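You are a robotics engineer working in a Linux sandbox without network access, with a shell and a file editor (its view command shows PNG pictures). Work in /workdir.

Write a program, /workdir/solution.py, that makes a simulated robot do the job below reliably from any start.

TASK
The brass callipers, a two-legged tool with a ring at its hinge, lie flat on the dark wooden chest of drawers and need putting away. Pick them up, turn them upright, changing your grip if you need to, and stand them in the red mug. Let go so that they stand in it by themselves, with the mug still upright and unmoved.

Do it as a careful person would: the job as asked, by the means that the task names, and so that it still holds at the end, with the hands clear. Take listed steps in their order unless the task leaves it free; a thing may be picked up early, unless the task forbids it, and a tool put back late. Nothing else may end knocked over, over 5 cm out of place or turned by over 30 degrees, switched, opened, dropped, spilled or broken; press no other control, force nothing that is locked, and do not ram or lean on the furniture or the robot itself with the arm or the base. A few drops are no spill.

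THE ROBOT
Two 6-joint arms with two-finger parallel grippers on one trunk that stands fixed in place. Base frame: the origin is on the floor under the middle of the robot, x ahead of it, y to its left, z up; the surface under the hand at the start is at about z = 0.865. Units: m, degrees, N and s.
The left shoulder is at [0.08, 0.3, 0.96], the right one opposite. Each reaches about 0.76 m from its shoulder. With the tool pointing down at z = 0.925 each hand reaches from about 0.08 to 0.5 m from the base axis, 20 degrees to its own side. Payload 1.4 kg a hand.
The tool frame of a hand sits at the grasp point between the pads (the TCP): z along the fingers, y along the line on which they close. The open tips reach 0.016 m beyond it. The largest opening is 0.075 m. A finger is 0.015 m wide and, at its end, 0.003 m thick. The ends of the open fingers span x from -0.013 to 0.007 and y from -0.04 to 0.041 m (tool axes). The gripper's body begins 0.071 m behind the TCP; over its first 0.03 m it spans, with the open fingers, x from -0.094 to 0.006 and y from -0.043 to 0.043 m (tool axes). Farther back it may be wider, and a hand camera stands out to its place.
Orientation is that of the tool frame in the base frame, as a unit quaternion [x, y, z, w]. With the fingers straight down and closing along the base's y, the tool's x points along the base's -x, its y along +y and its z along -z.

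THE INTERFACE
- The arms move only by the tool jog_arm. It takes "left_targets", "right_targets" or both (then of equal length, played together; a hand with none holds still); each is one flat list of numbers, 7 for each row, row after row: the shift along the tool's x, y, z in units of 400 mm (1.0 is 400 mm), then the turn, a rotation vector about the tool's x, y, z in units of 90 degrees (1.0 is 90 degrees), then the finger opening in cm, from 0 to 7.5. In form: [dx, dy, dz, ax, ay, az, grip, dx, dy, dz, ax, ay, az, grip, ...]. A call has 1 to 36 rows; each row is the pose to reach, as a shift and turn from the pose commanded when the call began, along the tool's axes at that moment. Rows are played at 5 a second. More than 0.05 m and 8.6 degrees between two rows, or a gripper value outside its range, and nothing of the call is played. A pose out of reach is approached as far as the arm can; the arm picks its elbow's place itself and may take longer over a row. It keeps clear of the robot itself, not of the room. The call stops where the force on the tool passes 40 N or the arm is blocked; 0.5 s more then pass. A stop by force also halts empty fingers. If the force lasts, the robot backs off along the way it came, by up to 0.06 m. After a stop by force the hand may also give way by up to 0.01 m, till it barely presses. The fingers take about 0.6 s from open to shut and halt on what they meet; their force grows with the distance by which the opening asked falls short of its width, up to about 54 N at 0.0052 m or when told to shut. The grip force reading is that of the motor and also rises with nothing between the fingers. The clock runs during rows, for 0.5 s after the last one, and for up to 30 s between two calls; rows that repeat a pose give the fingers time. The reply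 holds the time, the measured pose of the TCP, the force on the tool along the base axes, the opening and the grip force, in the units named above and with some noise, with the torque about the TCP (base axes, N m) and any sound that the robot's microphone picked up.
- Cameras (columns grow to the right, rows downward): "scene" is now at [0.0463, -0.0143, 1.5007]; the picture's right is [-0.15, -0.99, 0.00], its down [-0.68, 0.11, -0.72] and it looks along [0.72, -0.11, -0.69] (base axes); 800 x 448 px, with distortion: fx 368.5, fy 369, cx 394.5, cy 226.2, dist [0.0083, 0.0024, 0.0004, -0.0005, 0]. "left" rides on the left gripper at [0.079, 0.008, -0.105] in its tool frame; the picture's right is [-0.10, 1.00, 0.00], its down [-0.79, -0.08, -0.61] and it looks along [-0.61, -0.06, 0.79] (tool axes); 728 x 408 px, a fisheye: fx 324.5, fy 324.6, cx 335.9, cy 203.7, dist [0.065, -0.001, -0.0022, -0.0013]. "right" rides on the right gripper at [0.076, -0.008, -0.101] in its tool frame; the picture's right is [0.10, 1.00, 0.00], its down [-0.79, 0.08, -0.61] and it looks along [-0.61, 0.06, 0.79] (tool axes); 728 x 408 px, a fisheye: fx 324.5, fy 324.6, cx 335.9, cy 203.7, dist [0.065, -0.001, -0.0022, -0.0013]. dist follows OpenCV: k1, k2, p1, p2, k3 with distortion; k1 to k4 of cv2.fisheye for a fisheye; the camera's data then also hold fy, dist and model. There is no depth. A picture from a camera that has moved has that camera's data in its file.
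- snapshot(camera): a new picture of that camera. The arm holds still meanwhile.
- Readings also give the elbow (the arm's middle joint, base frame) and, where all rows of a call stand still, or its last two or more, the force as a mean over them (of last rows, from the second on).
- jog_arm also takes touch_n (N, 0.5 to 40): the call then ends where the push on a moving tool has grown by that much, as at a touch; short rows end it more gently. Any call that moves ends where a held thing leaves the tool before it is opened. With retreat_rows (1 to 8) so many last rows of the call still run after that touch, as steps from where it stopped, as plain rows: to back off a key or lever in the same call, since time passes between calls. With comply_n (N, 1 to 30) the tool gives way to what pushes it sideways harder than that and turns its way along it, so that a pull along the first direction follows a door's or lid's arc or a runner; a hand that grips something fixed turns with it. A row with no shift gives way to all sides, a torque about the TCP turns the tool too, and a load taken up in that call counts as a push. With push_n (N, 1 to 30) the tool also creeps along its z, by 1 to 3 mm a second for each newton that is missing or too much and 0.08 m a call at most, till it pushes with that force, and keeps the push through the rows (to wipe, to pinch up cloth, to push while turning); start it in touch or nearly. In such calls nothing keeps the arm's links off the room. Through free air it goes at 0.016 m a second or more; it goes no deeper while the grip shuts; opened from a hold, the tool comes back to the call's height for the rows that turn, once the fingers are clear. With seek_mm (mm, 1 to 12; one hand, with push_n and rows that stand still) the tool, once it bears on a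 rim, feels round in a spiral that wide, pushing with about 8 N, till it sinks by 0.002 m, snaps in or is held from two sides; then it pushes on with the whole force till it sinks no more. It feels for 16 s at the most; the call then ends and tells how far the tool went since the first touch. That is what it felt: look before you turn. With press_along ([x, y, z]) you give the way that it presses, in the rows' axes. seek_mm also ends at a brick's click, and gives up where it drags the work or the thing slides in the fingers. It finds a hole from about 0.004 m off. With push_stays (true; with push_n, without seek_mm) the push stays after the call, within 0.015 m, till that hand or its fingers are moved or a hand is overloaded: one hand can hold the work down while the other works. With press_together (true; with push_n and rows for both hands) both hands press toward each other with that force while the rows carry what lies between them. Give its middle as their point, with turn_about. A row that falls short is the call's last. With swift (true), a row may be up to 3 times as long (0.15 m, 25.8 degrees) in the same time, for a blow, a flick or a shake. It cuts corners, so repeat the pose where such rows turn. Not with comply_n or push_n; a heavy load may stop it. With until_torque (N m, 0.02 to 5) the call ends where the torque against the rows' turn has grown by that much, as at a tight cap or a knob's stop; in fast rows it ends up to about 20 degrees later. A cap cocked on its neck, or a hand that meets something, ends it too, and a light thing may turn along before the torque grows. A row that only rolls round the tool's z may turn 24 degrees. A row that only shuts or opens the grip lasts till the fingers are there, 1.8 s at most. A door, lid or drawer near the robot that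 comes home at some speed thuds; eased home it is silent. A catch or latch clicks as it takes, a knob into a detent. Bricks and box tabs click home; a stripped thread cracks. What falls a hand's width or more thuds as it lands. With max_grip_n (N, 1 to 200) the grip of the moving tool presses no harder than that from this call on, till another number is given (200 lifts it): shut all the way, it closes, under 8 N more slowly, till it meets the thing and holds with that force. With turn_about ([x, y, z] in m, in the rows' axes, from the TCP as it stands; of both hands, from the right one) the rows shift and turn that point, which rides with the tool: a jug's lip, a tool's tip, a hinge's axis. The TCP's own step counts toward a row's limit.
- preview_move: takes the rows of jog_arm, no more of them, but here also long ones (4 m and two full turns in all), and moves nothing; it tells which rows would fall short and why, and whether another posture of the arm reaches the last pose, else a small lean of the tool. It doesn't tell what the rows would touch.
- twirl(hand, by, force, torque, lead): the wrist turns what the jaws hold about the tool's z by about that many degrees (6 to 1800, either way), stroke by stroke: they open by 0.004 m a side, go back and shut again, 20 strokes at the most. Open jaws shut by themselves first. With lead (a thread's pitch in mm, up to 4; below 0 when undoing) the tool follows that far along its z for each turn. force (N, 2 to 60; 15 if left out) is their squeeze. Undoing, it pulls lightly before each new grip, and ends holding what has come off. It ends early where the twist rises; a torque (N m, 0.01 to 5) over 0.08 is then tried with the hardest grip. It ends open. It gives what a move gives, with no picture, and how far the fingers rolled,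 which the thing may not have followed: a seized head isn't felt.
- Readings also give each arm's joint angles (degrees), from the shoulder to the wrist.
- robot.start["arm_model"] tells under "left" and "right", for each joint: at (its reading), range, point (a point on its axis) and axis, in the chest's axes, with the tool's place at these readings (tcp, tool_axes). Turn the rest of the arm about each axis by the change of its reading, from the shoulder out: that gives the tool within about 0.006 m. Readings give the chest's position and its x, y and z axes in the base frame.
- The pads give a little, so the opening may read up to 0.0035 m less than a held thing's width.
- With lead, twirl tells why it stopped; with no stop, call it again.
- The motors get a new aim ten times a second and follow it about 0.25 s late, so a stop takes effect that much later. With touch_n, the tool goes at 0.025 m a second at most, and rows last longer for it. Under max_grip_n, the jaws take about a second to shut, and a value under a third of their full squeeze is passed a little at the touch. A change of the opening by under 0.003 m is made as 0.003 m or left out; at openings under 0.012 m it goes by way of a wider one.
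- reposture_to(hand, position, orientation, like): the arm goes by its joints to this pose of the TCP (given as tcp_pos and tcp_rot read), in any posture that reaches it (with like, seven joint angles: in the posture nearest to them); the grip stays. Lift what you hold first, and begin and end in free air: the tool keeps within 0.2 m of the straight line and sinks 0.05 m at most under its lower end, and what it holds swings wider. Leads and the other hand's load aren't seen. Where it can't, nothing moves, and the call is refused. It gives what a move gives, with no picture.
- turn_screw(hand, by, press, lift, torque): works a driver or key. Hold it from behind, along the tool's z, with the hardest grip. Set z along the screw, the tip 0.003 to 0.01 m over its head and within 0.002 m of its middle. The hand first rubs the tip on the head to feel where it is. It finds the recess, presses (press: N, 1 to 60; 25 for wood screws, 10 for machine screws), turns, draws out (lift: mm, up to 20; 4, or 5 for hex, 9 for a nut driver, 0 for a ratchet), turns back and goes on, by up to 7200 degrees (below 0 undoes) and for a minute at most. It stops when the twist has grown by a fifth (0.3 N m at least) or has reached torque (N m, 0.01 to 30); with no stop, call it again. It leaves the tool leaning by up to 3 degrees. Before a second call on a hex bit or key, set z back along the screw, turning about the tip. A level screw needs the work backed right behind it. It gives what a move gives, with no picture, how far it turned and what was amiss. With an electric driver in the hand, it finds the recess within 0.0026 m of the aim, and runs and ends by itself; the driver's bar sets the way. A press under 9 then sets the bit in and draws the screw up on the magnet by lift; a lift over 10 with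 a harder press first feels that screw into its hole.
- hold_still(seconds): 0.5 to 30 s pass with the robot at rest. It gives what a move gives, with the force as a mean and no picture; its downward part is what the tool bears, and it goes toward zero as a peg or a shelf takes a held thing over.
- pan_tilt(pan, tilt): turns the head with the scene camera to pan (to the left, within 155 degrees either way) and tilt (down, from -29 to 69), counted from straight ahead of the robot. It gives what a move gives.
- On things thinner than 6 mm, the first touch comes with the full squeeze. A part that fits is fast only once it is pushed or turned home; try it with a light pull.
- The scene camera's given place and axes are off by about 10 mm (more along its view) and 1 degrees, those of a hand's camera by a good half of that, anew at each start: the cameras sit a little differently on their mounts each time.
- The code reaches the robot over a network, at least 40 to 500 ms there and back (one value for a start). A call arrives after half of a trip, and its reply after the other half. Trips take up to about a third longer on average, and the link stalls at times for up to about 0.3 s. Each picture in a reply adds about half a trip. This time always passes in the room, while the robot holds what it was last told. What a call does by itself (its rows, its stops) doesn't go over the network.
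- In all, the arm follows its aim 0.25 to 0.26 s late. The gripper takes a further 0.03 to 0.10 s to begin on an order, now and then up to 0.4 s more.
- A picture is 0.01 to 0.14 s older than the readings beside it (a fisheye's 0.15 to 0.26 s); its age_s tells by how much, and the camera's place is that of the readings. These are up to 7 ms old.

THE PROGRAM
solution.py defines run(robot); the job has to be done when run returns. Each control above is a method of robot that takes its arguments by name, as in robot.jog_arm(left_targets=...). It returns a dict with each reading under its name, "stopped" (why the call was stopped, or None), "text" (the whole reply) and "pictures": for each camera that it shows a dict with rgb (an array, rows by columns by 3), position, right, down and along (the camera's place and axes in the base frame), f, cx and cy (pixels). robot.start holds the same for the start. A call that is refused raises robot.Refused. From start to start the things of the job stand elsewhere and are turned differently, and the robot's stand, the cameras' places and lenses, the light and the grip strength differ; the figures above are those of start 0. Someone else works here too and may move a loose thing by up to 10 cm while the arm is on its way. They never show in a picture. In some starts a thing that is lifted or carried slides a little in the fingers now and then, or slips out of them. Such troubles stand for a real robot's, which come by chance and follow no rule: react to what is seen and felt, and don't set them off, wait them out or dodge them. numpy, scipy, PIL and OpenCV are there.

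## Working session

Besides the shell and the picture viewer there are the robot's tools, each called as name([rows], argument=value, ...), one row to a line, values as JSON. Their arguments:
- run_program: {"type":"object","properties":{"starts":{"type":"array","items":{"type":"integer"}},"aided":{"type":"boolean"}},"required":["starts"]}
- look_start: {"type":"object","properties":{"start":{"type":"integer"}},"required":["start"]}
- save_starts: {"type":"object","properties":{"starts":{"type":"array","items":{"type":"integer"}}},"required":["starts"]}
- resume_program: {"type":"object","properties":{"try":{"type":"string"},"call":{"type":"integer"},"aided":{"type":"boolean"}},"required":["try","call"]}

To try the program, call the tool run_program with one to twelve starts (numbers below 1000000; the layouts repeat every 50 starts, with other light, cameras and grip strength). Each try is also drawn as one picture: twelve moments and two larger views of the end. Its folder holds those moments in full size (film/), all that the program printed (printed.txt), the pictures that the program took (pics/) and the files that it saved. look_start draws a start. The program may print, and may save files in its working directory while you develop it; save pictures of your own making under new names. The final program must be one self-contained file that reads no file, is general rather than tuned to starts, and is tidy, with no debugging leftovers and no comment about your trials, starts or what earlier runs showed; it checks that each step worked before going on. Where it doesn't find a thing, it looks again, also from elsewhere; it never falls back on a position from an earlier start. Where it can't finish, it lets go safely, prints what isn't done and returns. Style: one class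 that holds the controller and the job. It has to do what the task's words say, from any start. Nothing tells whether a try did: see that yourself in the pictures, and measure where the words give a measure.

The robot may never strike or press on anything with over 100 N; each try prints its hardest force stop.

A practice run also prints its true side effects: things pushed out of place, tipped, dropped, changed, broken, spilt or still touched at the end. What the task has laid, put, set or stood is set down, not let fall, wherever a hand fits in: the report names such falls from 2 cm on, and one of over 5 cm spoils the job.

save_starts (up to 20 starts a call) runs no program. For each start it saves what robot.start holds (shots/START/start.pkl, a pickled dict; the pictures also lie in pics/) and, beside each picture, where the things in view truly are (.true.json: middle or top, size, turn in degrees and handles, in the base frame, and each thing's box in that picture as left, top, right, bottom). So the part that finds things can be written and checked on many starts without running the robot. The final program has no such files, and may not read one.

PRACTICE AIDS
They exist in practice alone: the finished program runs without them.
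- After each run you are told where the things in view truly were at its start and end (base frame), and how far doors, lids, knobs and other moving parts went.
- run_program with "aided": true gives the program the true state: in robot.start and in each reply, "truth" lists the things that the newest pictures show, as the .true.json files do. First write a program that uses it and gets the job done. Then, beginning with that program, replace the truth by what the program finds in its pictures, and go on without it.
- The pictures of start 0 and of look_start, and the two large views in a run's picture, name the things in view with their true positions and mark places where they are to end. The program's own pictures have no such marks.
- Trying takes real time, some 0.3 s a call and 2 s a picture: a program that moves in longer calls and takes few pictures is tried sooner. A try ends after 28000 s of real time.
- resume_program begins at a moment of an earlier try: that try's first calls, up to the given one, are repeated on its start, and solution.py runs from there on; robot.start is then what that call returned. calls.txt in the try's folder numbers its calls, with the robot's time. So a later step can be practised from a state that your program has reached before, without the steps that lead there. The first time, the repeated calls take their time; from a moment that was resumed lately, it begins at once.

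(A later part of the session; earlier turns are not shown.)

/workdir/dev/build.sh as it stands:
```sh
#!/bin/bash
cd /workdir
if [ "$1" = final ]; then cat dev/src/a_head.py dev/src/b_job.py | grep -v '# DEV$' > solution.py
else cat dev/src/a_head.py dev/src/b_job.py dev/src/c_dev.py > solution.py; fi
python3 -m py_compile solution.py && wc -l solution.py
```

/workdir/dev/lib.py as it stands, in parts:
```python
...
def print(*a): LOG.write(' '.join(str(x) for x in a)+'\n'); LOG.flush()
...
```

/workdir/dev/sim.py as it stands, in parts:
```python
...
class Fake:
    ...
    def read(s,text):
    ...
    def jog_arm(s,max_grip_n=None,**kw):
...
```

```bash
cd /workdir; cat > dev/slips2.py <<'E'
import glob,re,os,numpy as np
rows=[]
for d in sorted(glob.glob('runs/0*')):
    n=int(d[5:8]); s=int(d.split('start')[1])
    if n<20 or not os.path.exists(d+'/log.txt'): continue
    L=open(d+'/log.txt').read().split('\n'); ce=None
    for i,l in enumerate(L):
        if l.startswith('contact expected'): ce=float(l.split()[-1])
        if l.startswith('miss') and i+2<len(L):
            m=re.search(r'at (\S+) (\S+) (\S+) lag (\S+) (\S+) (\S+) r(\S+) g(\S+)',L[i+1])
            if m and float(m.group(8))<30:
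                nxt=L[i+2]; res='L' if 'left the tool' in nxt else '.'
                if res=='.':
                    for k in L[i+3:]:
                        if k.startswith('miss') or k.startswith('floor'): break
                        if 'left the tool' in k or 'slipped out' in k: res='C'; break
                miss=[float(x) for x in re.findall(r'-?\d+\.\d+',l)][:3]
                rows.append((res,n,s,miss[0],miss[1],miss[2],float(m.group(3))-1000*(ce or np.nan),float(m.group(6)),float(m.group(8))))
for r in '.LC':
    a=np.array([x[3:] for x in rows if x[0]==r]); print(r,len(a),np.nanmean(a,0).round(2),np.nanstd(a,0).round(2))
a=np.array([x[3:] for x in rows if x[2]%50==34 and x[1]>=39]); print('34',len(a),np.nanmean(a,0).round(2),np.nanstd(a,0).round(2))
import collections
by=collections.defaultdict(str)
for x in rows: by[(x[2],x[1])]+=x[0]
print(sum(1 for v in by.values() if set(v)!={'.'}),len(by))
print([(k,v) for k,v in by.items() if set(v)!={'.'}])
E
python3 dev/slips2.py
```

```text
. 121 [ 0.6   0.67  0.03 -0.1   4.59 20.69] [1.7  2.22 0.74 1.69 1.55 0.12]
L 21 [ 1.74 -0.03 -0.03  0.94  4.9  20.69] [1.63 1.69 0.71 1.17 0.43 0.14]
C 17 [ 1.06  1.33  0.25 -0.46  4.65 20.67] [1.57 2.15 0.68 1.87 1.71 0.08]
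34 11 [ 1.56  0.49 -0.45  0.62  4.82 20.73] [1.33 1.07 0.39 1.12 0.39 0.15]
21 109
[((103, 20), 'C.'), ((113, 20), 'C.'), ((122, 20), 'LC....C'), ((122, 21), 'LC.'), ((155, 22), 'L.'), ((207, 23), 'L.'), ((222, 23), 'L.'), ((254, 24), 'CCCL.'), ((267, 24), 'LC.'), ((269, 24), 'C.'), ((261, 25), 'C.'), ((312, 25), 'L.'), ((355, 26), 'CL.'), ((360, 26), '..L...L..C...C'), ((365, 26), 'L.'), ((474, 32), 'C.'), ((34, 36), 'LC'), ((134, 38), 'CL.'), ((134, 39), 'L.'), ((84, 39), 'LLLL.'), ((684, 41), 'LL.')]
```

```bash
cd /workdir; sed -n '46,56p' runs/041_start684/calls.txt | cut -c1-400; sed -n '84,97p' runs/041_start684/log.txt | cut -c1-150; ls runs/041_start684/pics | head -40
```

```text
46 85.2 s jog_arm
47 86.4 s jog_arm
48 87.7 s jog_arm
49 89.0 s jog_arm
50 90.0 s jog_arm
51 90.4 s snapshot
52 92.3 s jog_arm
53 94.7 s jog_arm
54 95.8 s jog_arm
55 97.7 s jog_arm
56 99.1 s jog_arm
follow 0.900 [0.4869, -0.0967, 0.8734] [-3.7, 5.5, 0.9]mm [0.3334, -0.6066, -0.107] 0.499
#45 t84 r at 485 -98 897.2 lag 1 -3 -4 r0.7 g45.8 
contact expected 0.884
#46 t85 r at 485 -97 886.7 lag 1 -2 -1 r0.6 g45.8 
#47 t86 r at 485 -97 886.0 lag 1 -1 2 r0.6 g45.8 
#48 t88 r at 485 -97 885.2 lag 1 -2 5 r0.3 g45.8 
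#49 t89 r at 485 -97 884.8 lag 1 -2 9 r0.1 g45.8 
#50 t90 r at 485 -96 885.1 lag 1 -1 5 r0.1 g45.8 
#51 snap right None None
follow 0.910 [0.4849, -0.0966, 0.8748] [-2.0, 0.1, 0.5]mm [-0.0312, -0.2644, 0.131] 0.470
miss [2.5, 0.6, -0.9]mm
#52 t92 r at 487 -100 884.7 lag 4 -5 4 r0.9 g20.5 
#53 t95 r at 484 -100 919.1 lag 0 -5 -11 r1.4 g0.0 ['stopped in row 5 (right hand): the held thing left the tool; the commanded pose is now the measur
SETBACK stopped in row 5 (right hand): the held thing left the tool; the commanded pose is now the measured one
000_left.json
000_left.png
000_right.json
000_right.png
000_scene.json
000_scene.png
007_scene.json
007_scene.png
009_scene.json
009_scene.png
010_left.json
010_left.png
012_scene.json
012_scene.png
014_scene.json
014_scene.png
015_right.json
015_right.png
017_scene.json
017_scene.png
020_scene.json
020_scene.png
021_right.json
021_right.png
024_right.json
024_right.png
042_scene.json
042_scene.png
044_scene.json
044_scene.png
045_right.json
045_right.png
051_right.json
051_right.png
059_right.json
059_right.png
068_scene.json
068_scene.png
070_scene.json
070_scene.png
```

```bash
cd /workdir; cat > solution.py <<'E'
import numpy as np
from scipy.spatial.transform import Rotation
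def run(robot):
    r=robot.snapshot(camera='right')
    R=None
    def rep(tag,r):
        s=robot.snapshot(camera='right'); t={x['name']:x for x in s.get('truth') or []}.get('brass map callipers')
        print(tag,r['right_tcp_pos'],r['right_finger_gap'],r['right_grip_force'],r['stopped'],t and (t['centre'],t['yaw'],t['tilt']))
    r=robot.jog_arm(right_targets=[0,0,0,0,0,0,4.6]); rep('start',r)
    r=robot.jog_arm(right_targets=[0,0,0,0,0,0,0]*3,max_grip_n=200); rep('shut',r)
    for i in range(7):
        R=Rotation.from_quat(r['right_tcp_rot']).as_matrix()
        d=np.array([0,0,0.008])@R/0.4
        r=robot.jog_arm(right_targets=[*d.tolist(),0,0,0,0]); rep('up%d'%i,r)
        if r['right_finger_gap']<0.005: break
E
```

```text
(no output)
```

resume_program(try="041_start684", call=51, aided=true)

```text
start 684: the program ran to its end; ended at 102 s after 13 calls; force stops 0; side effects: none; picture: runs/042_start684/film.png
truly, at the start (base frame, m): brass map callipers middle [0.573, -0.07, 0.872], turned -90.0 degrees; red mug top [0.411, -0.003, 0.872], turned 95.0 degrees; magnifying glass middle [0.49, -0.27, 0.874], turned -90.0 degrees; wax tin middle [0.48, -0.47, 0.876], turned -90.0 degrees; plan chest paper drawer middle [0.528, -0.24, 0.754], slid to 0.0 (shut 0.0, open 0.344); book middle [0.602, 0.353, 0.9], turned -90.0 degrees; book middle [0.606, 0.382, 0.901], turned -90.0 degrees; book middle [0.612, 0.443, 0.911], turned -90.0 degrees; book middle [0.63, 0.413, 0.918], turned -90.0 degrees; polishing pad middle [0.63, -0.47, 0.88]; book middle [0.607, 0.497, 0.893], turned -90.0 degrees; book middle [0.635, 0.469, 0.914], turned -90.0 degrees; plan chest prints drawer middle [0.528, -0.24, 0.632], slid to 0.0 (shut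 0.0, open 0.344); mug middle [0.409, 0.015, 0.912], turned 95.0 degrees; book middle [0.61, 0.523, 0.891], turned -90.0 degrees; duster middle [0.48, -0.6, 0.88]
truly, at the end (base frame, m): brass map callipers middle [0.452, -0.138, 0.87], turned -65.0 degrees; red mug top [0.411, -0.003, 0.872], turned 95.0 degrees; mug middle [0.409, 0.015, 0.912], turned 95.0 degrees; magnifying glass middle [0.49, -0.27, 0.874], turned -90.0 degrees; plan chest paper drawer middle [0.528, -0.24, 0.754], slid to 0.0 (shut 0.0, open 0.344); plan chest prints drawer middle [0.528, -0.24, 0.632], slid to 0.0 (shut 0.0, open 0.344); pressing felt middle [0.731, 0.048, 0.868], its own corners [[0.628, 0.182, 0.868], [0.624, -0.075, 0.868], [0.826, -0.082, 0.868], [0.831, 0.174, 0.868]], 100% lying open; thread drawer middle [0.726, -0.219, 1.071], slid to 0.0 (shut 0.0, open 0.104); wax tin middle [0.48, -0.47, 0.876], turned -90.0 degrees; book middle [0.602, 0.353, 0.9], turned -90.0 degrees; book middle [0.606, 0.382, 0.901], turned -90.0 degrees; corners drawer middle [0.726, -0.219, 1.162], slid to -0.0 (shut 0.0, open 0.104); wax drawer middle [0.726, -0.35, 1.071], slid to -0.0 (shut 0.0, open 0.104); polishing pad middle [0.63, -0.47, 0.88]; book middle [0.612, 0.443, 0.911], turned -90.0 degrees; wax packet middle [0.75, -0.35, 1.067], turned -91.0 degrees
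truly, parts that move: plan chest paper drawer slides from 0 (shut) to 344 (open) mm: 0 at the start, 0 to 0 on the way, 0 at the end; plan chest prints drawer slides from 0 (shut) to 344 (open) mm: 0 at the start, 0 to 0 on the way, 0 at the end; wax drawer slides from 0 (shut) to 104 (open) mm: -0 at the start, -0 to -0 on the way, -0 at the end; thread drawer slides from 0 (shut) to 104 (open) mm: 0 at the start, 0 to 0 on the way, 0 at the end; corners drawer slides from 0 (shut) to 104 (open) mm: -0 at the start, -0 to -0 on the way, -0 at the end; screws drawer slides from 0 (shut) to 104 (open) mm: 0 at the start, 0 to 0 on the way, 0 at the end; plan chest railways drawer slides from 0 (shut) to 344 (open) mm: 0 at the start, 0 to 0 on the way, 0 at the end
start [0.4846, -0.0974, 0.896] 0.0458 0.0 None ([0.452, -0.137, 0.87], -61.0, 90)
shut [0.4874, -0.1013, 0.8959] 0.0205 50.3 None ([0.453, -0.141, 0.87], -65.0, 90)
up0 [0.4839, -0.1017, 0.8961] 0.0205 51.1 None ([0.45, -0.141, 0.87], -65.0, 90)
up1 [0.484, -0.101, 0.9035] 0.0221 0.0 None ([0.45, -0.139, 0.87], -65.0, 90)
up2 [0.4851, -0.1005, 0.9114] 0.0218 0.0 None ([0.452, -0.138, 0.87], -65.0, 90)
up3 [0.485, -0.1014, 0.9142] 0.0 36.3 stopped in row 1 (right hand): the held thing left the tool; the commanded pose is now the measured one ([0.452, -0.138, 0.87], -65.0, 90)
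```

```bash
cd /workdir; dev/build.sh final; cp solution.py dev/final_v13.py; rm -rf dev/src_v13; cp -r dev/src dev/src_v13; awk 'length>100' solution.py | wc -l; grep -nE 'DEV|self\.log|\.keep\(|open\(|pickle|truth' solution.py; python3 - <<'E'
import ast,re
src=open('/workdir/solution.py').read(); t=ast.parse(src)
names=[n.name for n in ast.walk(t) if isinstance(n,ast.FunctionDef)]+[x.id for n in t.body if isinstance(n,ast.Assign) for y in n.targets for x in ast.walk(y) if isinstance(x,ast.Name)]
print('unused:',[n for n in names if len(re.findall(r'\b'+n+r'\b',src))<2])
for f in ast.walk(t):
    if isinstance(f,ast.FunctionDef):
        st={x.id for x in ast.walk(f) if isinstance(x,ast.Name) and isinstance(x.ctx,ast.Store)}
        ld={x.id for x in ast.walk(f) if isinstance(x,ast.Name) and isinstance(x.ctx,ast.Load)}
        un=st-ld-{'_'}
        if un: print(f.name,un)
E
timeout 500 python3 dev/sim.py 2>&1 | tail -3; sed -n '/^if __name__\|sys.argv/p' dev/sim.py
```

```text
1465 solution.py
0
unused: ['__init__']
    mode=sys.argv[1]
         ~~~~~~~~^^^
IndexError: list index out of range
if __name__=='__main__':
  mode=sys.argv[1]
  for seed in eval(sys.argv[2]):
```

run_program(starts=[40,41,42,43,44,45,46,47,48,49])

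```text
start 40: the program ran to its end; ended at 197 s after 152 calls; force stops 0; side effects: none; picture: runs/043_start40/film.png
truly, at the start (base frame, m): brass map callipers middle [0.573, -0.07, 0.872], turned -90.0 degrees; red mug top [0.493, 0.175, 0.872], turned 150.0 degrees; magnifying glass middle [0.49, -0.27, 0.874], turned -90.0 degrees; mug middle [0.478, 0.184, 0.912], turned 150.0 degrees; wax tin middle [0.48, -0.47, 0.876], turned -90.0 degrees; plan chest paper drawer middle [0.528, -0.24, 0.754], slid to 0.0 (shut 0.0, open 0.344); book middle [0.602, 0.353, 0.9], turned -90.0 degrees; book middle [0.606, 0.382, 0.901], turned -90.0 degrees; book middle [0.612, 0.443, 0.911], turned -90.0 degrees; book middle [0.63, 0.413, 0.918], turned -90.0 degrees; book middle [0.607, 0.497, 0.893], turned -90.0 degrees; polishing pad middle [0.63, -0.47, 0.88]; book middle [0.635, 0.469, 0.914], turned -90.0 degrees; plan chest prints drawer middle [0.528, -0.24, 0.632], slid to 0.0 (shut 0.0, open 0.344); book middle [0.61, 0.523, 0.891], turned -90.0 degrees; duster middle [0.48, -0.6, 0.88]
truly, at the end (base frame, m): brass map callipers middle [0.514, 0.191, 0.956], turned -51.0 degrees; red mug top [0.493, 0.175, 0.872], turned 150.0 degrees; magnifying glass middle [0.49, -0.27, 0.874], turned -90.0 degrees; wax tin middle [0.48, -0.47, 0.876], turned -90.0 degrees; mug middle [0.477, 0.184, 0.912], turned 150.0 degrees; duster middle [0.48, -0.6, 0.88]; book middle [0.602, 0.353, 0.9], turned -90.0 degrees; book middle [0.606, 0.382, 0.901], turned -90.0 degrees; book middle [0.612, 0.443, 0.911], turned -90.0 degrees; plan chest paper drawer middle [0.528, -0.24, 0.754], slid to 0.0 (shut 0.0, open 0.344); book middle [0.63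, 0.413, 0.918], turned -90.0 degrees; book middle [0.607, 0.497, 0.893], turned -90.0 degrees; book middle [0.61, 0.523, 0.891], turned -90.0 degrees; book middle [0.635, 0.469, 0.914], turned -90.0 degrees; polishing pad middle [0.63, -0.47, 0.88]; book middle [0.613, 0.557, 0.901], turned -90.0 degrees
truly, parts that move: plan chest paper drawer slides from 0 (shut) to 344 (open) mm: 0 at the start, 0 to 0 on the way, 0 at the end; plan chest prints drawer slides from 0 (shut) to 344 (open) mm: 0 at the start, 0 to 0 on the way, 0 at the end; wax drawer slides from 0 (shut) to 104 (open) mm: -0 at the start, -0 to -0 on the way, -0 at the end; thread drawer slides from 0 (shut) to 104 (open) mm: 0 at the start, 0 to 0 on the way, 0 at the end; corners drawer slides from 0 (shut) to 104 (open) mm: -0 at the start, -0 to -0 on the way, -0 at the end; chalk drawer slides from 0 (shut) to 104 (open) mm: -0 at the start, -0 to -0 on the way, -0 at the end; plan chest railways drawer slides from 0 (shut) to 344 (open) mm: 0 at the start, 0 to 0 on the way, 0 at the end; screws drawer slides from 0 (shut) to 104 (open) mm: 0 at the start, 0 to 0 on the way, 0 at the end
Setback: the callipers are not where they were seen
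The callipers stand in the mug.

start 41: the program ran to its end; ended at 152 s after 101 calls; force stops 0; side effects: none; picture: runs/043_start41/film.png
truly, at the start (base frame, m): brass map callipers middle [0.623, -0.02, 0.872], turned -90.0 degrees; red mug top [0.501, 0.222, 0.872], turned -86.0 degrees; magnifying glass middle [0.54, -0.22, 0.874], turned -90.0 degrees; wax tin middle [0.53, -0.42, 0.876], turned -90.0 degrees; mug middle [0.502, 0.204, 0.912], turned -86.0 degrees; plan chest paper drawer middle [0.578, -0.19, 0.754], slid to 0.0 (shut 0.0, open 0.344); duster middle [0.53, -0.55, 0.88]; polishing pad middle [0.68, -0.42, 0.88]; plan chest prints drawer middle [0.578, -0.19, 0.632], slid to 0.0 (shut 0.0, open 0.344); book middle [0.652, 0.403, 0.9], turned -90.0 degrees; book middle [0.656, 0.432, 0.901], turned -90.0 degrees; book middle [0.662, 0.493, 0.911], turned -90.0 degrees; book middle [0.68, 0.463, 0.918], turned -90.0 degrees; wax drawer middle [0.776, -0.3, 1.071], slid to -0.0 (shut 0.0, open 0.104); book middle [0.657, 0.547, 0.893], turned -90.0 degrees; plan chest railways drawer middle [0.578, -0.19, 0.51], slid to 0.0 (shut 0.0, open 0.344)
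truly, at the end (base frame, m): brass map callipers middle [0.527, 0.219, 0.956], turned -96.0 degrees; red mug top [0.501, 0.222, 0.872], turned -86.0 degrees; mug middle [0.502, 0.204, 0.912], turned -86.0 degrees; wax tin middle [0.53, -0.42, 0.876], turned -90.0 degrees; magnifying glass middle [0.54, -0.22, 0.874], turned -90.0 degrees; duster middle [0.53, -0.55, 0.88]; book middle [0.652, 0.403, 0.9], turned -90.0 degrees; book middle [0.656, 0.432, 0.901], turned -90.0 degrees; plan chest paper drawer middle [0.578, -0.19, 0.754], slid to 0.0 (shut 0.0, open 0.344); book middle [0.662, 0.493, 0.911], turned -90.0 degrees; polishing pad middle [0.68, -0.42, 0.88]; book middle [0.68, 0.463, 0.918], turned -90.0 degrees
truly, parts that move: plan chest paper drawer slides from 0 (shut) to 344 (open) mm: 0 at the start, 0 to 0 on the way, 0 at the end; plan chest prints drawer slides from 0 (shut) to 344 (open) mm: 0 at the start, 0 to 0 on the way, 0 at the end; wax drawer slides from 0 (shut) to 104 (open) mm: -0 at the start, -0 to -0 on the way, -0 at the end; plan chest railways drawer slides from 0 (shut) to 344 (open) mm: 0 at the start, 0 to 0 on the way, 0 at the end; thread drawer slides from 0 (shut) to 104 (open) mm: 0 at the start, 0 to 0 on the way, 0 at the end; cord drawer slides from 0 (shut) to 104 (open) mm: -0 at the start, -0 to -0 on the way, -0 at the end; screws drawer slides from 0 (shut) to 104 (open) mm: 0 at the start, 0 to 0 on the way, 0 at the end; corners drawer slides from 0 (shut) to 104 (open) mm: -0 at the start, -0 to -0 on the way, -0 at the end
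The callipers stand in the mug.

start 42: the program ran to its end; ended at 932 s after 712 calls; force stops 0; side effects: none; picture: runs/043_start42/film.png
truly, at the start (base frame, m): brass map callipers middle [0.573, -0.02, 0.872], turned -90.0 degrees; red mug top [0.471, 0.087, 0.872], turned 25.0 degrees; magnifying glass middle [0.49, -0.22, 0.874], turned -90.0 degrees; wax tin middle [0.48, -0.42, 0.876], turned -90.0 degrees; plan chest paper drawer middle [0.528, -0.19, 0.754], slid to 0.0 (shut 0.0, open 0.344); duster middle [0.48, -0.55, 0.88]; polishing pad middle [0.63, -0.42, 0.88]; mug middle [0.487, 0.095, 0.912], turned 25.0 degrees; plan chest prints drawer middle [0.528, -0.19, 0.632], slid to 0.0 (shut 0.0, open 0.344); book middle [0.602, 0.403, 0.9], turned -90.0 degrees; book middle [0.606, 0.432, 0.901], turned -90.0 degrees; book middle [0.612, 0.493, 0.911], turned -90.0 degrees; book middle [0.63, 0.463, 0.918], turned -90.0 degrees; wax drawer middle [0.726, -0.3, 1.071], slid to -0.0 (shut 0.0, open 0.104); book middle [0.607, 0.547, 0.893], turned -90.0 degrees; book middle [0.635, 0.519, 0.914], turned -90.0 degrees
truly, at the end (base frame, m): brass map callipers middle [0.475, 0.113, 0.956], turned -10.0 degrees; red mug top [0.471, 0.087, 0.872], turned 25.0 degrees; wax tin middle [0.48, -0.42, 0.876], turned -90.0 degrees; magnifying glass middle [0.49, -0.22, 0.874], turned -90.0 degrees; duster middle [0.48, -0.55, 0.88]; mug middle [0.487, 0.094, 0.912], turned 25.0 degrees; book middle [0.602, 0.403, 0.9], turned -90.0 degrees; book middle [0.606, 0.432, 0.901], turned -90.0 degrees; book middle [0.612, 0.493, 0.911], turned -90.0 degrees; polishing pad middle [0.63, -0.42, 0.88]; plan chest paper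 drawer middle [0.528, -0.19, 0.754], slid to 0.0 (shut 0.0, open 0.344); book middle [0.63, 0.463, 0.918], turned -90.0 degrees; book middle [0.607, 0.547, 0.893], turned -90.0 degrees; book middle [0.635, 0.519, 0.914], turned -90.0 degrees; book middle [0.61, 0.573, 0.891], turned -90.0 degrees; book middle [0.625, 0.591, 0.911], turned -90.0 degrees
truly, parts that move: plan chest paper drawer slides from 0 (shut) to 344 (open) mm: 0 at the start, 0 to 0 on the way, 0 at the end; plan chest prints drawer slides from 0 (shut) to 344 (open) mm: 0 at the start, 0 to 0 on the way, 0 at the end; wax drawer slides from 0 (shut) to 104 (open) mm: -0 at the start, -0 to -0 on the way, -0 at the end; cord drawer slides from 0 (shut) to 104 (open) mm: -0 at the start, -0 to -0 on the way, -0 at the end; thread drawer slides from 0 (shut) to 104 (open) mm: 0 at the start, 0 to 0 on the way, 0 at the end; corners drawer slides from 0 (shut) to 104 (open) mm: -0 at the start, -0 to -0 on the way, -0 at the end; plan chest railways drawer slides from 0 (shut) to 344 (open) mm: 0 at the start, 0 to 0 on the way, 0 at the end; chalk drawer slides from 0 (shut) to 104 (open) mm: -0 at the start, -0 to -0 on the way, -0 at the end
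Setback: the callipers are not where they were seen
Setback: the fingers did not close on the callipers
Setback: the fingers did not close on the callipers
Setback: the callipers did not go into the mug
Setback: the fingers did not come to the hinge
Setback: the fingers did not close on the callipers
Setback: nothing was met on the way down
Setback: the callipers are not where they were seen
Setback: the fingers did not come to the hinge
Setback: the callipers did not go into the mug
Setback: the fingers did not come to the hinge
Setback: stopped in row 4 (right hand): the held thing left the tool; the commanded pose is now the measured one
The callipers stand in the mug.

start 43: the program ran to its end; ended at 179 s after 118 calls; force stops 0; side effects: none; picture: runs/043_start43/film.png
truly, at the start (base frame, m): brass map callipers middle [0.523, -0.12, 0.872], turned -90.0 degrees; red mug top [0.425, 0.124, 0.872], turned -163.0 degrees; magnifying glass middle [0.44, -0.32, 0.874], turned -90.0 degrees; mug middle [0.408, 0.119, 0.912], turned -163.0 degrees; plan chest paper drawer middle [0.478, -0.29, 0.754], slid to 0.0 (shut 0.0, open 0.344); book middle [0.552, 0.303, 0.9], turned -90.0 degrees; book middle [0.556, 0.332, 0.901], turned -90.0 degrees; wax tin middle [0.43, -0.52, 0.876], turned -90.0 degrees; book middle [0.562, 0.393, 0.911], turned -90.0 degrees; book middle [0.58, 0.363, 0.918], turned -90.0 degrees; book middle [0.557, 0.447, 0.893], turned -90.0 degrees; book middle [0.585, 0.419, 0.914], turned -90.0 degrees; book middle [0.56, 0.473, 0.891], turned -90.0 degrees; plan chest prints drawer middle [0.478, -0.29, 0.632], slid to 0.0 (shut 0.0, open 0.344); book middle [0.575, 0.491, 0.911], turned -90.0 degrees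; book middle [0.563, 0.507, 0.901], turned -90.0 degrees
truly, at the end (base frame, m): brass map callipers middle [0.421, 0.15, 0.956], turned 8.0 degrees; red mug top [0.425, 0.124, 0.872], turned -163.0 degrees; magnifying glass middle [0.44, -0.32, 0.874], turned -90.0 degrees; wax tin middle [0.43, -0.52, 0.876], turned -90.0 degrees; mug middle [0.408, 0.119, 0.912], turned -163.0 degrees; book middle [0.552, 0.303, 0.9], turned -90.0 degrees; book middle [0.556, 0.332, 0.901], turned -90.0 degrees; book middle [0.562, 0.393, 0.911], turned -90.0 degrees; book middle [0.557, 0.447, 0.893], turned -90.0 degrees; book middle [0.58, 0.363, 0.918], turned -90.0 degrees; plan chest paper drawer middle [0.478, -0.29, 0.754], slid to 0.0 (shut 0.0, open 0.344); book middle [0.56, 0.473, 0.891], turned -90.0 degrees; book middle [0.585, 0.419, 0.914], turned -90.0 degrees; book middle [0.563, 0.507, 0.901], turned -90.0 degrees; book middle [0.575, 0.491, 0.911], turned -90.0 degrees; duster middle [0.43, -0.65, 0.88]
truly, parts that move: plan chest paper drawer slides from 0 (shut) to 344 (open) mm: 0 at the start, 0 to 0 on the way, 0 at the end; plan chest prints drawer slides from 0 (shut) to 344 (open) mm: 0 at the start, 0 to 0 on the way, 0 at the end; thread drawer slides from 0 (shut) to 104 (open) mm: 0 at the start, 0 to 0 on the way, 0 at the end; corners drawer slides from 0 (shut) to 104 (open) mm: -0 at the start, -0 to -0 on the way, -0 at the end; wax drawer slides from 0 (shut) to 104 (open) mm: -0 at the start, -0 to -0 on the way, -0 at the end; chalk drawer slides from 0 (shut) to 104 (open) mm: -0 at the start, -0 to -0 on the way, -0 at the end; screws drawer slides from 0 (shut) to 104 (open) mm: 0 at the start, 0 to 0 on the way, 0 at the end
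Setback: the hinge is out of reach
Setback: stopped in row 5 (right hand): the held thing left the tool; the commanded pose is now the measured one
The callipers stand in the mug.

start 44: the program ran to its end; ended at 253 s after 132 calls; force stops 0; side effects: none; picture: runs/043_start44/film.png
truly, at the start (base frame, m): brass map callipers middle [0.573, -0.07, 0.872], turned -90.0 degrees; red mug top [0.566, 0.177, 0.872], turned -99.0 degrees; magnifying glass middle [0.49, -0.27, 0.874], turned -90.0 degrees; wax tin middle [0.48, -0.47, 0.876], turned -90.0 degrees; plan chest paper drawer middle [0.528, -0.24, 0.754], slid to 0.0 (shut 0.0, open 0.344); book middle [0.602, 0.353, 0.9], turned -90.0 degrees; mug middle [0.563, 0.159, 0.912], turned -99.0 degrees; book middle [0.606, 0.382, 0.901], turned -90.0 degrees; book middle [0.612, 0.443, 0.911], turned -90.0 degrees; book middle [0.63, 0.413, 0.918], turned -90.0 degrees; polishing pad middle [0.63, -0.47, 0.88]; book middle [0.607, 0.497, 0.893], turned -90.0 degrees; plan chest prints drawer middle [0.528, -0.24, 0.632], slid to 0.0 (shut 0.0, open 0.344); book middle [0.635, 0.469, 0.914], turned -90.0 degrees; book middle [0.61, 0.523, 0.891], turned -90.0 degrees; duster middle [0.48, -0.6, 0.88]
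truly, at the end (base frame, m): brass map callipers middle [0.592, 0.181, 0.956], turned -81.0 degrees; red mug top [0.566, 0.177, 0.872], turned -99.0 degrees; magnifying glass middle [0.49, -0.27, 0.874], turned -90.0 degrees; wax tin middle [0.48, -0.47, 0.876], turned -90.0 degrees; duster middle [0.48, -0.6, 0.88]; book middle [0.602, 0.353, 0.9], turned -90.0 degrees; book middle [0.606, 0.382, 0.901], turned -90.0 degrees; mug middle [0.563, 0.159, 0.912], turned -99.0 degrees; book middle [0.612, 0.443, 0.911], turned -90.0 degrees; plan chest paper drawer middle [0.528, -0.24, 0.754], slid to 0.0 (shut 0.0, open 0.344); book middle [0.63, 0.413, 0.918], turned -90.0 degrees; book middle [0.607, 0.497, 0.893], turned -90.0 degrees; polishing pad middle [0.63, -0.47, 0.88]; book middle [0.61, 0.523, 0.891], turned -90.0 degrees; book middle [0.635, 0.469, 0.914], turned -90.0 degrees; book middle [0.613, 0.557, 0.901], turned -90.0 degrees
truly, parts that move: plan chest paper drawer slides from 0 (shut) to 344 (open) mm: 0 at the start, 0 to 0 on the way, 0 at the end; plan chest prints drawer slides from 0 (shut) to 344 (open) mm: 0 at the start, 0 to 0 on the way, 0 at the end; wax drawer slides from 0 (shut) to 104 (open) mm: -0 at the start, -0 to -0 on the way, -0 at the end; thread drawer slides from 0 (shut) to 104 (open) mm: 0 at the start, 0 to 0 on the way, 0 at the end; corners drawer slides from 0 (shut) to 104 (open) mm: -0 at the start, -0 to -0 on the way, -0 at the end; plan chest railways drawer slides from 0 (shut) to 344 (open) mm: 0 at the start, 0 to 0 on the way, 0 at the end; chalk drawer slides from 0 (shut) to 104 (open) mm: -0 at the start, -0 to -0 on the way, -0 at the end
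Setback: the left hand does not see the mug
Setback: the left hand does not see the mug
Setback: the callipers are not where they were seen
The callipers stand in the mug.

start 45: the program ran to its end; ended at 145 s after 92 calls; force stops 0; side effects: none; picture: runs/043_start45/film.png
truly, at the start (base frame, m): brass map callipers middle [0.573, -0.12, 0.872], turned -90.0 degrees; red mug top [0.446, 0.051, 0.872], turned 150.0 degrees; magnifying glass middle [0.49, -0.32, 0.874], turned -90.0 degrees; plan chest paper drawer middle [0.528, -0.29, 0.754], slid to 0.0 (shut 0.0, open 0.344); book middle [0.602, 0.303, 0.9], turned -90.0 degrees; book middle [0.606, 0.332, 0.901], turned -90.0 degrees; book middle [0.612, 0.393, 0.911], turned -90.0 degrees; wax tin middle [0.48, -0.52, 0.876], turned -90.0 degrees; book middle [0.63, 0.363, 0.918], turned -90.0 degrees; mug middle [0.431, 0.06, 0.912], turned 150.0 degrees; book middle [0.607, 0.447, 0.893], turned -90.0 degrees; book middle [0.635, 0.419, 0.914], turned -90.0 degrees; book middle [0.61, 0.473, 0.891], turned -90.0 degrees; plan chest prints drawer middle [0.528, -0.29, 0.632], slid to 0.0 (shut 0.0, open 0.344); book middle [0.625, 0.491, 0.911], turned -90.0 degrees; book middle [0.613, 0.507, 0.901], turned -90.0 degrees
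truly, at the end (base frame, m): brass map callipers middle [0.467, 0.067, 0.956], turned -51.0 degrees; red mug top [0.446, 0.051, 0.872], turned 150.0 degrees; magnifying glass middle [0.49, -0.32, 0.874], turned -90.0 degrees; wax tin middle [0.48, -0.52, 0.876], turned -90.0 degrees; book middle [0.602, 0.303, 0.9], turned -90.0 degrees; book middle [0.606, 0.332, 0.901], turned -90.0 degrees; mug middle [0.431, 0.06, 0.912], turned 150.0 degrees; plan chest paper drawer middle [0.528, -0.29, 0.754], slid to 0.0 (shut 0.0, open 0.344); book middle [0.612, 0.393, 0.911], turned -90.0 degrees; book middle [0.607, 0.447, 0.893], turned -90.0 degrees; duster middle [0.48, -0.65, 0.88]; book middle [0.63, 0.363, 0.918], turned -90.0 degrees; book middle [0.61, 0.473, 0.891], turned -90.0 degrees; book middle [0.635, 0.419, 0.914], turned -90.0 degrees; book middle [0.613, 0.507, 0.901], turned -90.0 degrees; book middle [0.625, 0.491, 0.911], turned -90.0 degrees
truly, parts that move: plan chest paper drawer slides from 0 (shut) to 344 (open) mm: 0 at the start, 0 to 0 on the way, 0 at the end; plan chest prints drawer slides from 0 (shut) to 344 (open) mm: 0 at the start, 0 to 0 on the way, 0 at the end; thread drawer slides from 0 (shut) to 104 (open) mm: 0 at the start, 0 to 0 on the way, 0 at the end; wax drawer slides from 0 (shut) to 104 (open) mm: -0 at the start, -0 to -0 on the way, -0 at the end; corners drawer slides from 0 (shut) to 104 (open) mm: -0 at the start, -0 to -0 on the way, -0 at the end; plan chest railways drawer slides from 0 (shut) to 344 (open) mm: 0 at the start, 0 to 0 on the way, 0 at the end; screws drawer slides from 0 (shut) to 104 (open) mm: 0 at the start, 0 to 0 on the way, 0 at the end; chalk drawer slides from 0 (shut) to 104 (open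) mm: -0 at the start, -0 to -0 on the way, -0 at the end
The callipers stand in the mug.

start 46: the program ran to its end; ended at 159 s after 99 calls; force stops 0; side effects: none; picture: runs/043_start46/film.png
truly, at the start (base frame, m): brass map callipers middle [0.523, -0.02, 0.872], turned -90.0 degrees; red mug top [0.418, 0.109, 0.872], turned 172.0 degrees; magnifying glass middle [0.44, -0.22, 0.874], turned -90.0 degrees; wax tin middle [0.43, -0.42, 0.876], turned -90.0 degrees; mug middle [0.4, 0.111, 0.912], turned 172.0 degrees; plan chest paper drawer middle [0.478, -0.19, 0.754], slid to 0.0 (shut 0.0, open 0.344); book middle [0.552, 0.403, 0.9], turned -90.0 degrees; book middle [0.556, 0.432, 0.901], turned -90.0 degrees; duster middle [0.43, -0.55, 0.88]; polishing pad middle [0.58, -0.42, 0.88]; book middle [0.58, 0.463, 0.918], turned -90.0 degrees; book middle [0.562, 0.493, 0.911], turned -90.0 degrees; plan chest prints drawer middle [0.478, -0.19, 0.632], slid to 0.0 (shut 0.0, open 0.344); book middle [0.557, 0.547, 0.893], turned -90.0 degrees; book middle [0.585, 0.519, 0.914], turned -90.0 degrees; book middle [0.56, 0.573, 0.891], turned -90.0 degrees
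truly, at the end (base frame, m): brass map callipers middle [0.417, 0.134, 0.956], turned 7.0 degrees; red mug top [0.42, 0.108, 0.872], turned 176.0 degrees; wax tin middle [0.43, -0.42, 0.876], turned -90.0 degrees; magnifying glass middle [0.44, -0.22, 0.874], turned -90.0 degrees; duster middle [0.43, -0.55, 0.88]; mug middle [0.402, 0.109, 0.912], turned 176.0 degrees; book middle [0.552, 0.403, 0.9], turned -90.0 degrees; book middle [0.556, 0.432, 0.901], turned -90.0 degrees; book middle [0.562, 0.493, 0.911], turned -90.0 degrees; polishing pad middle [0.58, -0.42, 0.88]; book middle [0.58, 0.463, 0.918], turned -90.0 degrees; plan chest paper drawer middle [0.478, -0.19, 0.754], slid to 0.0 (shut 0.0, open 0.344); book middle [0.557, 0.547, 0.893], turned -90.0 degrees; book middle [0.585, 0.519, 0.914], turned -90.0 degrees; book middle [0.56, 0.573, 0.891], turned -90.0 degrees; book middle [0.575, 0.591, 0.911], turned -90.0 degrees
truly, parts that move: plan chest paper drawer slides from 0 (shut) to 344 (open) mm: 0 at the start, 0 to 0 on the way, 0 at the end; plan chest prints drawer slides from 0 (shut) to 344 (open) mm: 0 at the start, 0 to 0 on the way, 0 at the end; wax drawer slides from 0 (shut) to 104 (open) mm: -0 at the start, -0 to -0 on the way, -0 at the end; cord drawer slides from 0 (shut) to 104 (open) mm: -0 at the start, -0 to -0 on the way, -0 at the end; thread drawer slides from 0 (shut) to 104 (open) mm: 0 at the start, 0 to 0 on the way, 0 at the end; corners drawer slides from 0 (shut) to 104 (open) mm: -0 at the start, -0 to -0 on the way, -0 at the end; chalk drawer slides from 0 (shut) to 104 (open) mm: -0 at the start, -0 to -0 on the way, -0 at the end; screws drawer slides from 0 (shut) to 104 (open) mm: 0 at the start,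 0 to 0 on the way, 0 at the end
The callipers stand in the mug.

start 47: the program ran to its end; ended at 147 s after 94 calls; force stops 0; side effects: none; picture: runs/043_start47/film.png
truly, at the start (base frame, m): brass map callipers middle [0.573, -0.12, 0.872], turned -90.0 degrees; red mug top [0.518, 0.006, 0.872], turned -84.0 degrees; magnifying glass middle [0.49, -0.32, 0.874], turned -90.0 degrees; plan chest paper drawer middle [0.528, -0.29, 0.754], slid to 0.0 (shut 0.0, open 0.344); book middle [0.602, 0.303, 0.9], turned -90.0 degrees; book middle [0.606, 0.332, 0.901], turned -90.0 degrees; wax tin middle [0.48, -0.52, 0.876], turned -90.0 degrees; book middle [0.612, 0.393, 0.911], turned -90.0 degrees; book middle [0.63, 0.363, 0.918], turned -90.0 degrees; book middle [0.607, 0.447, 0.893], turned -90.0 degrees; book middle [0.635, 0.419, 0.914], turned -90.0 degrees; book middle [0.61, 0.473, 0.891], turned -90.0 degrees; plan chest prints drawer middle [0.528, -0.29, 0.632], slid to 0.0 (shut 0.0, open 0.344); book middle [0.625, 0.491, 0.911], turned -90.0 degrees; book middle [0.613, 0.507, 0.901], turned -90.0 degrees; book middle [0.608, 0.534, 0.904], turned -90.0 degrees
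truly, at the end (base frame, m): brass map callipers middle [0.539, 0.023, 0.956], turned -50.0 degrees; red mug top [0.518, 0.006, 0.872], turned -84.0 degrees; magnifying glass middle [0.49, -0.32, 0.874], turned -90.0 degrees; wax tin middle [0.48, -0.52, 0.876], turned -90.0 degrees; book middle [0.602, 0.303, 0.9], turned -90.0 degrees; book middle [0.606, 0.332, 0.901], turned -90.0 degrees; book middle [0.612, 0.393, 0.911], turned -90.0 degrees; plan chest paper drawer middle [0.528, -0.29, 0.754], slid to 0.0 (shut 0.0, open 0.344); book middle [0.607, 0.447, 0.893], turned -90.0 degrees; book middle [0.63, 0.363, 0.918], turned -90.0 degrees; book middle [0.61, 0.473, 0.891], turned -90.0 degrees; duster middle [0.48, -0.65, 0.88]; book middle [0.635, 0.419, 0.914], turned -90.0 degrees; book middle [0.613, 0.507, 0.901], turned -90.0 degrees; book middle [0.625, 0.491, 0.911], turned -90.0 degrees; book middle [0.608, 0.534, 0.904], turned -90.0 degrees
truly, parts that move: plan chest paper drawer slides from 0 (shut) to 344 (open) mm: 0 at the start, 0 to 0 on the way, 0 at the end; plan chest prints drawer slides from 0 (shut) to 344 (open) mm: 0 at the start, 0 to 0 on the way, 0 at the end; thread drawer slides from 0 (shut) to 104 (open) mm: 0 at the start, 0 to 0 on the way, 0 at the end; wax drawer slides from 0 (shut) to 104 (open) mm: -0 at the start, -0 to -0 on the way, -0 at the end; corners drawer slides from 0 (shut) to 104 (open) mm: -0 at the start, -0 to -0 on the way, -0 at the end; chalk drawer slides from 0 (shut) to 104 (open) mm: -0 at the start, -0 to -0 on the way, -0 at the end; screws drawer slides from 0 (shut) to 104 (open) mm: 0 at the start, 0 to 0 on the way, 0 at the end; bands drawer slides from 0 (shut) to 104 (open) mm: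 -0 at the start, -0 to -0 on the way, -0 at the end
The callipers stand in the mug.

start 48: the program ran to its end; ended at 166 s after 93 calls; force stops 0; side effects: none; picture: runs/043_start48/film.png
truly, at the start (base frame, m): brass map callipers middle [0.623, -0.02, 0.872], turned -90.0 degrees; red mug top [0.48, 0.102, 0.872], turned 19.0 degrees; magnifying glass middle [0.54, -0.22, 0.874], turned -90.0 degrees; wax tin middle [0.53, -0.42, 0.876], turned -90.0 degrees; mug middle [0.497, 0.108, 0.912], turned 19.0 degrees; plan chest paper drawer middle [0.578, -0.19, 0.754], slid to 0.0 (shut 0.0, open 0.344); book middle [0.652, 0.403, 0.9], turned -90.0 degrees; duster middle [0.53, -0.55, 0.88]; book middle [0.656, 0.432, 0.901], turned -90.0 degrees; polishing pad middle [0.68, -0.42, 0.88]; book middle [0.68, 0.463, 0.918], turned -90.0 degrees; book middle [0.662, 0.493, 0.911], turned -90.0 degrees; plan chest prints drawer middle [0.578, -0.19, 0.632], slid to 0.0 (shut 0.0, open 0.344); book middle [0.657, 0.547, 0.893], turned -90.0 degrees; book middle [0.685, 0.519, 0.914], turned -90.0 degrees; book middle [0.66, 0.573, 0.891], turned -90.0 degrees
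truly, at the end (base frame, m): brass map callipers middle [0.491, 0.126, 0.956], turned -23.0 degrees; red mug top [0.48, 0.102, 0.872], turned 19.0 degrees; wax tin middle [0.53, -0.42, 0.876], turned -90.0 degrees; magnifying glass middle [0.54, -0.22, 0.874], turned -90.0 degrees; duster middle [0.53, -0.55, 0.88]; mug middle [0.497, 0.108, 0.912], turned 19.0 degrees; book middle [0.652, 0.403, 0.9], turned -90.0 degrees; book middle [0.656, 0.432, 0.901], turned -90.0 degrees; plan chest paper drawer middle [0.578, -0.19, 0.754], slid to 0.0 (shut 0.0, open 0.344); book middle [0.662, 0.493, 0.911], turned -90.0 degrees; polishing pad middle [0.68, -0.42, 0.88]
truly, parts that move: plan chest paper drawer slides from 0 (shut) to 344 (open) mm: 0 at the start, 0 to 0 on the way, 0 at the end; plan chest prints drawer slides from 0 (shut) to 344 (open) mm: 0 at the start, 0 to 0 on the way, 0 at the end; wax drawer slides from 0 (shut) to 104 (open) mm: -0 at the start, -0 to -0 on the way, -0 at the end; plan chest railways drawer slides from 0 (shut) to 344 (open) mm: 0 at the start, 0 to 0 on the way, 0 at the end; cord drawer slides from 0 (shut) to 104 (open) mm: -0 at the start, -0 to -0 on the way, -0 at the end; thread drawer slides from 0 (shut) to 104 (open) mm: 0 at the start, 0 to 0 on the way, 0 at the end; screws drawer slides from 0 (shut) to 104 (open) mm: 0 at the start, 0 to 0 on the way, 0 at the end; corners drawer slides from 0 (shut) to 104 (open) mm: -0 at the start, -0 to -0 on the way, -0 at the end
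The callipers stand in the mug.

start 49: the program ran to its end; ended at 282 s after 161 calls; force stops 0; side effects: none; picture: runs/043_start49/film.png
truly, at the start (base frame, m): brass map callipers middle [0.523, -0.07, 0.872], turned -90.0 degrees; red mug top [0.443, 0.079, 0.872], turned -62.0 degrees; magnifying glass middle [0.44, -0.27, 0.874], turned -90.0 degrees; wax tin middle [0.43, -0.47, 0.876], turned -90.0 degrees; plan chest paper drawer middle [0.478, -0.24, 0.754], slid to 0.0 (shut 0.0, open 0.344); book middle [0.552, 0.353, 0.9], turned -90.0 degrees; book middle [0.556, 0.382, 0.901], turned -90.0 degrees; mug middle [0.451, 0.063, 0.912], turned -62.0 degrees; book middle [0.562, 0.443, 0.911], turned -90.0 degrees; book middle [0.58, 0.413, 0.918], turned -90.0 degrees; plan chest prints drawer middle [0.478, -0.24, 0.632], slid to 0.0 (shut 0.0, open 0.344); book middle [0.557, 0.497, 0.893], turned -90.0 degrees; polishing pad middle [0.58, -0.47, 0.88]; duster middle [0.43, -0.6, 0.88]; book middle [0.585, 0.469, 0.914], turned -90.0 degrees; book middle [0.56, 0.523, 0.891], turned -90.0 degrees
truly, at the end (base frame, m): brass map callipers middle [0.464, 0.095, 0.956], turned -52.0 degrees; red mug top [0.443, 0.079, 0.872], turned -62.0 degrees; magnifying glass middle [0.44, -0.27, 0.874], turned -90.0 degrees; wax tin middle [0.43, -0.47, 0.876], turned -90.0 degrees; book middle [0.552, 0.353, 0.9], turned -90.0 degrees; duster middle [0.43, -0.6, 0.88]; book middle [0.556, 0.382, 0.901], turned -90.0 degrees; book middle [0.562, 0.443, 0.911], turned -90.0 degrees; book middle [0.58, 0.413, 0.918], turned -90.0 degrees; plan chest paper drawer middle [0.478, -0.24, 0.754], slid to 0.0 (shut 0.0, open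 0.344); book middle [0.557, 0.497, 0.893], turned -90.0 degrees; mug middle [0.451, 0.063, 0.912], turned -62.0 degrees; book middle [0.585, 0.469, 0.914], turned -90.0 degrees; polishing pad middle [0.58, -0.47, 0.88]; book middle [0.56, 0.523, 0.891], turned -90.0 degrees; book middle [0.575, 0.541, 0.911], turned -90.0 degrees
truly, parts that move: plan chest paper drawer slides from 0 (shut) to 344 (open) mm: 0 at the start, 0 to 0 on the way, 0 at the end; plan chest prints drawer slides from 0 (shut) to 344 (open) mm: 0 at the start, 0 to 0 on the way, 0 at the end; wax drawer slides from 0 (shut) to 104 (open) mm: -0 at the start, -0 to -0 on the way, -0 at the end; thread drawer slides from 0 (shut) to 104 (open) mm: 0 at the start, 0 to 0 on the way, 0 at the end; corners drawer slides from 0 (shut) to 104 (open) mm: -0 at the start, -0 to -0 on the way, -0 at the end; chalk drawer slides from 0 (shut) to 104 (open) mm: -0 at the start, -0 to -0 on the way, -0 at the end
Setback: the callipers are not where they were seen
Setback: stopped in row 5 (right hand): the held thing left the tool; the commanded pose is now the measured one
The callipers stand in the mug.
```

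View /workdir/runs/043_start42/film.png

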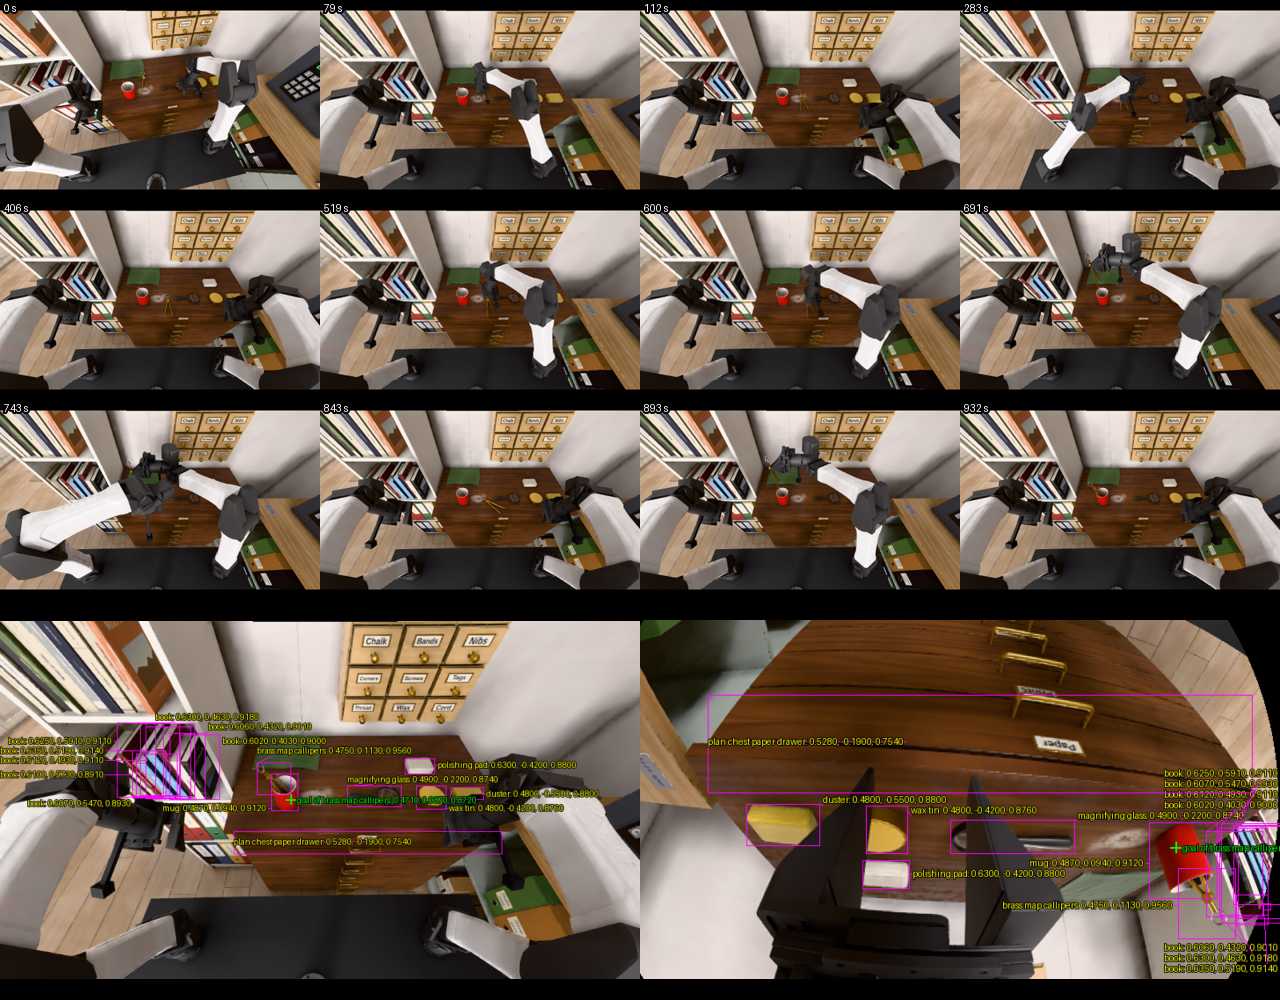

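View /workdir/runs/043_start46/film.png

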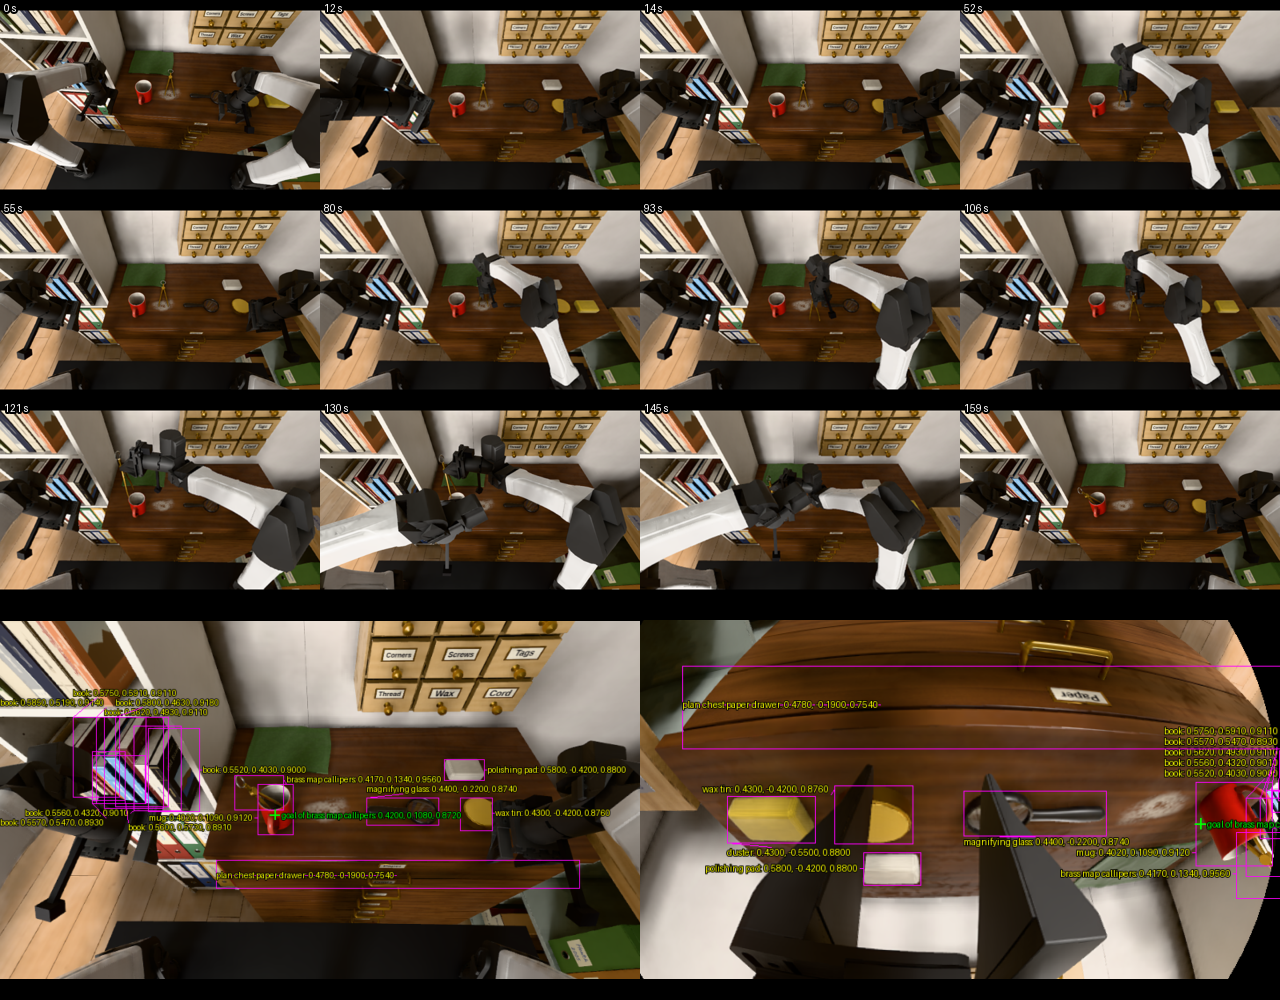

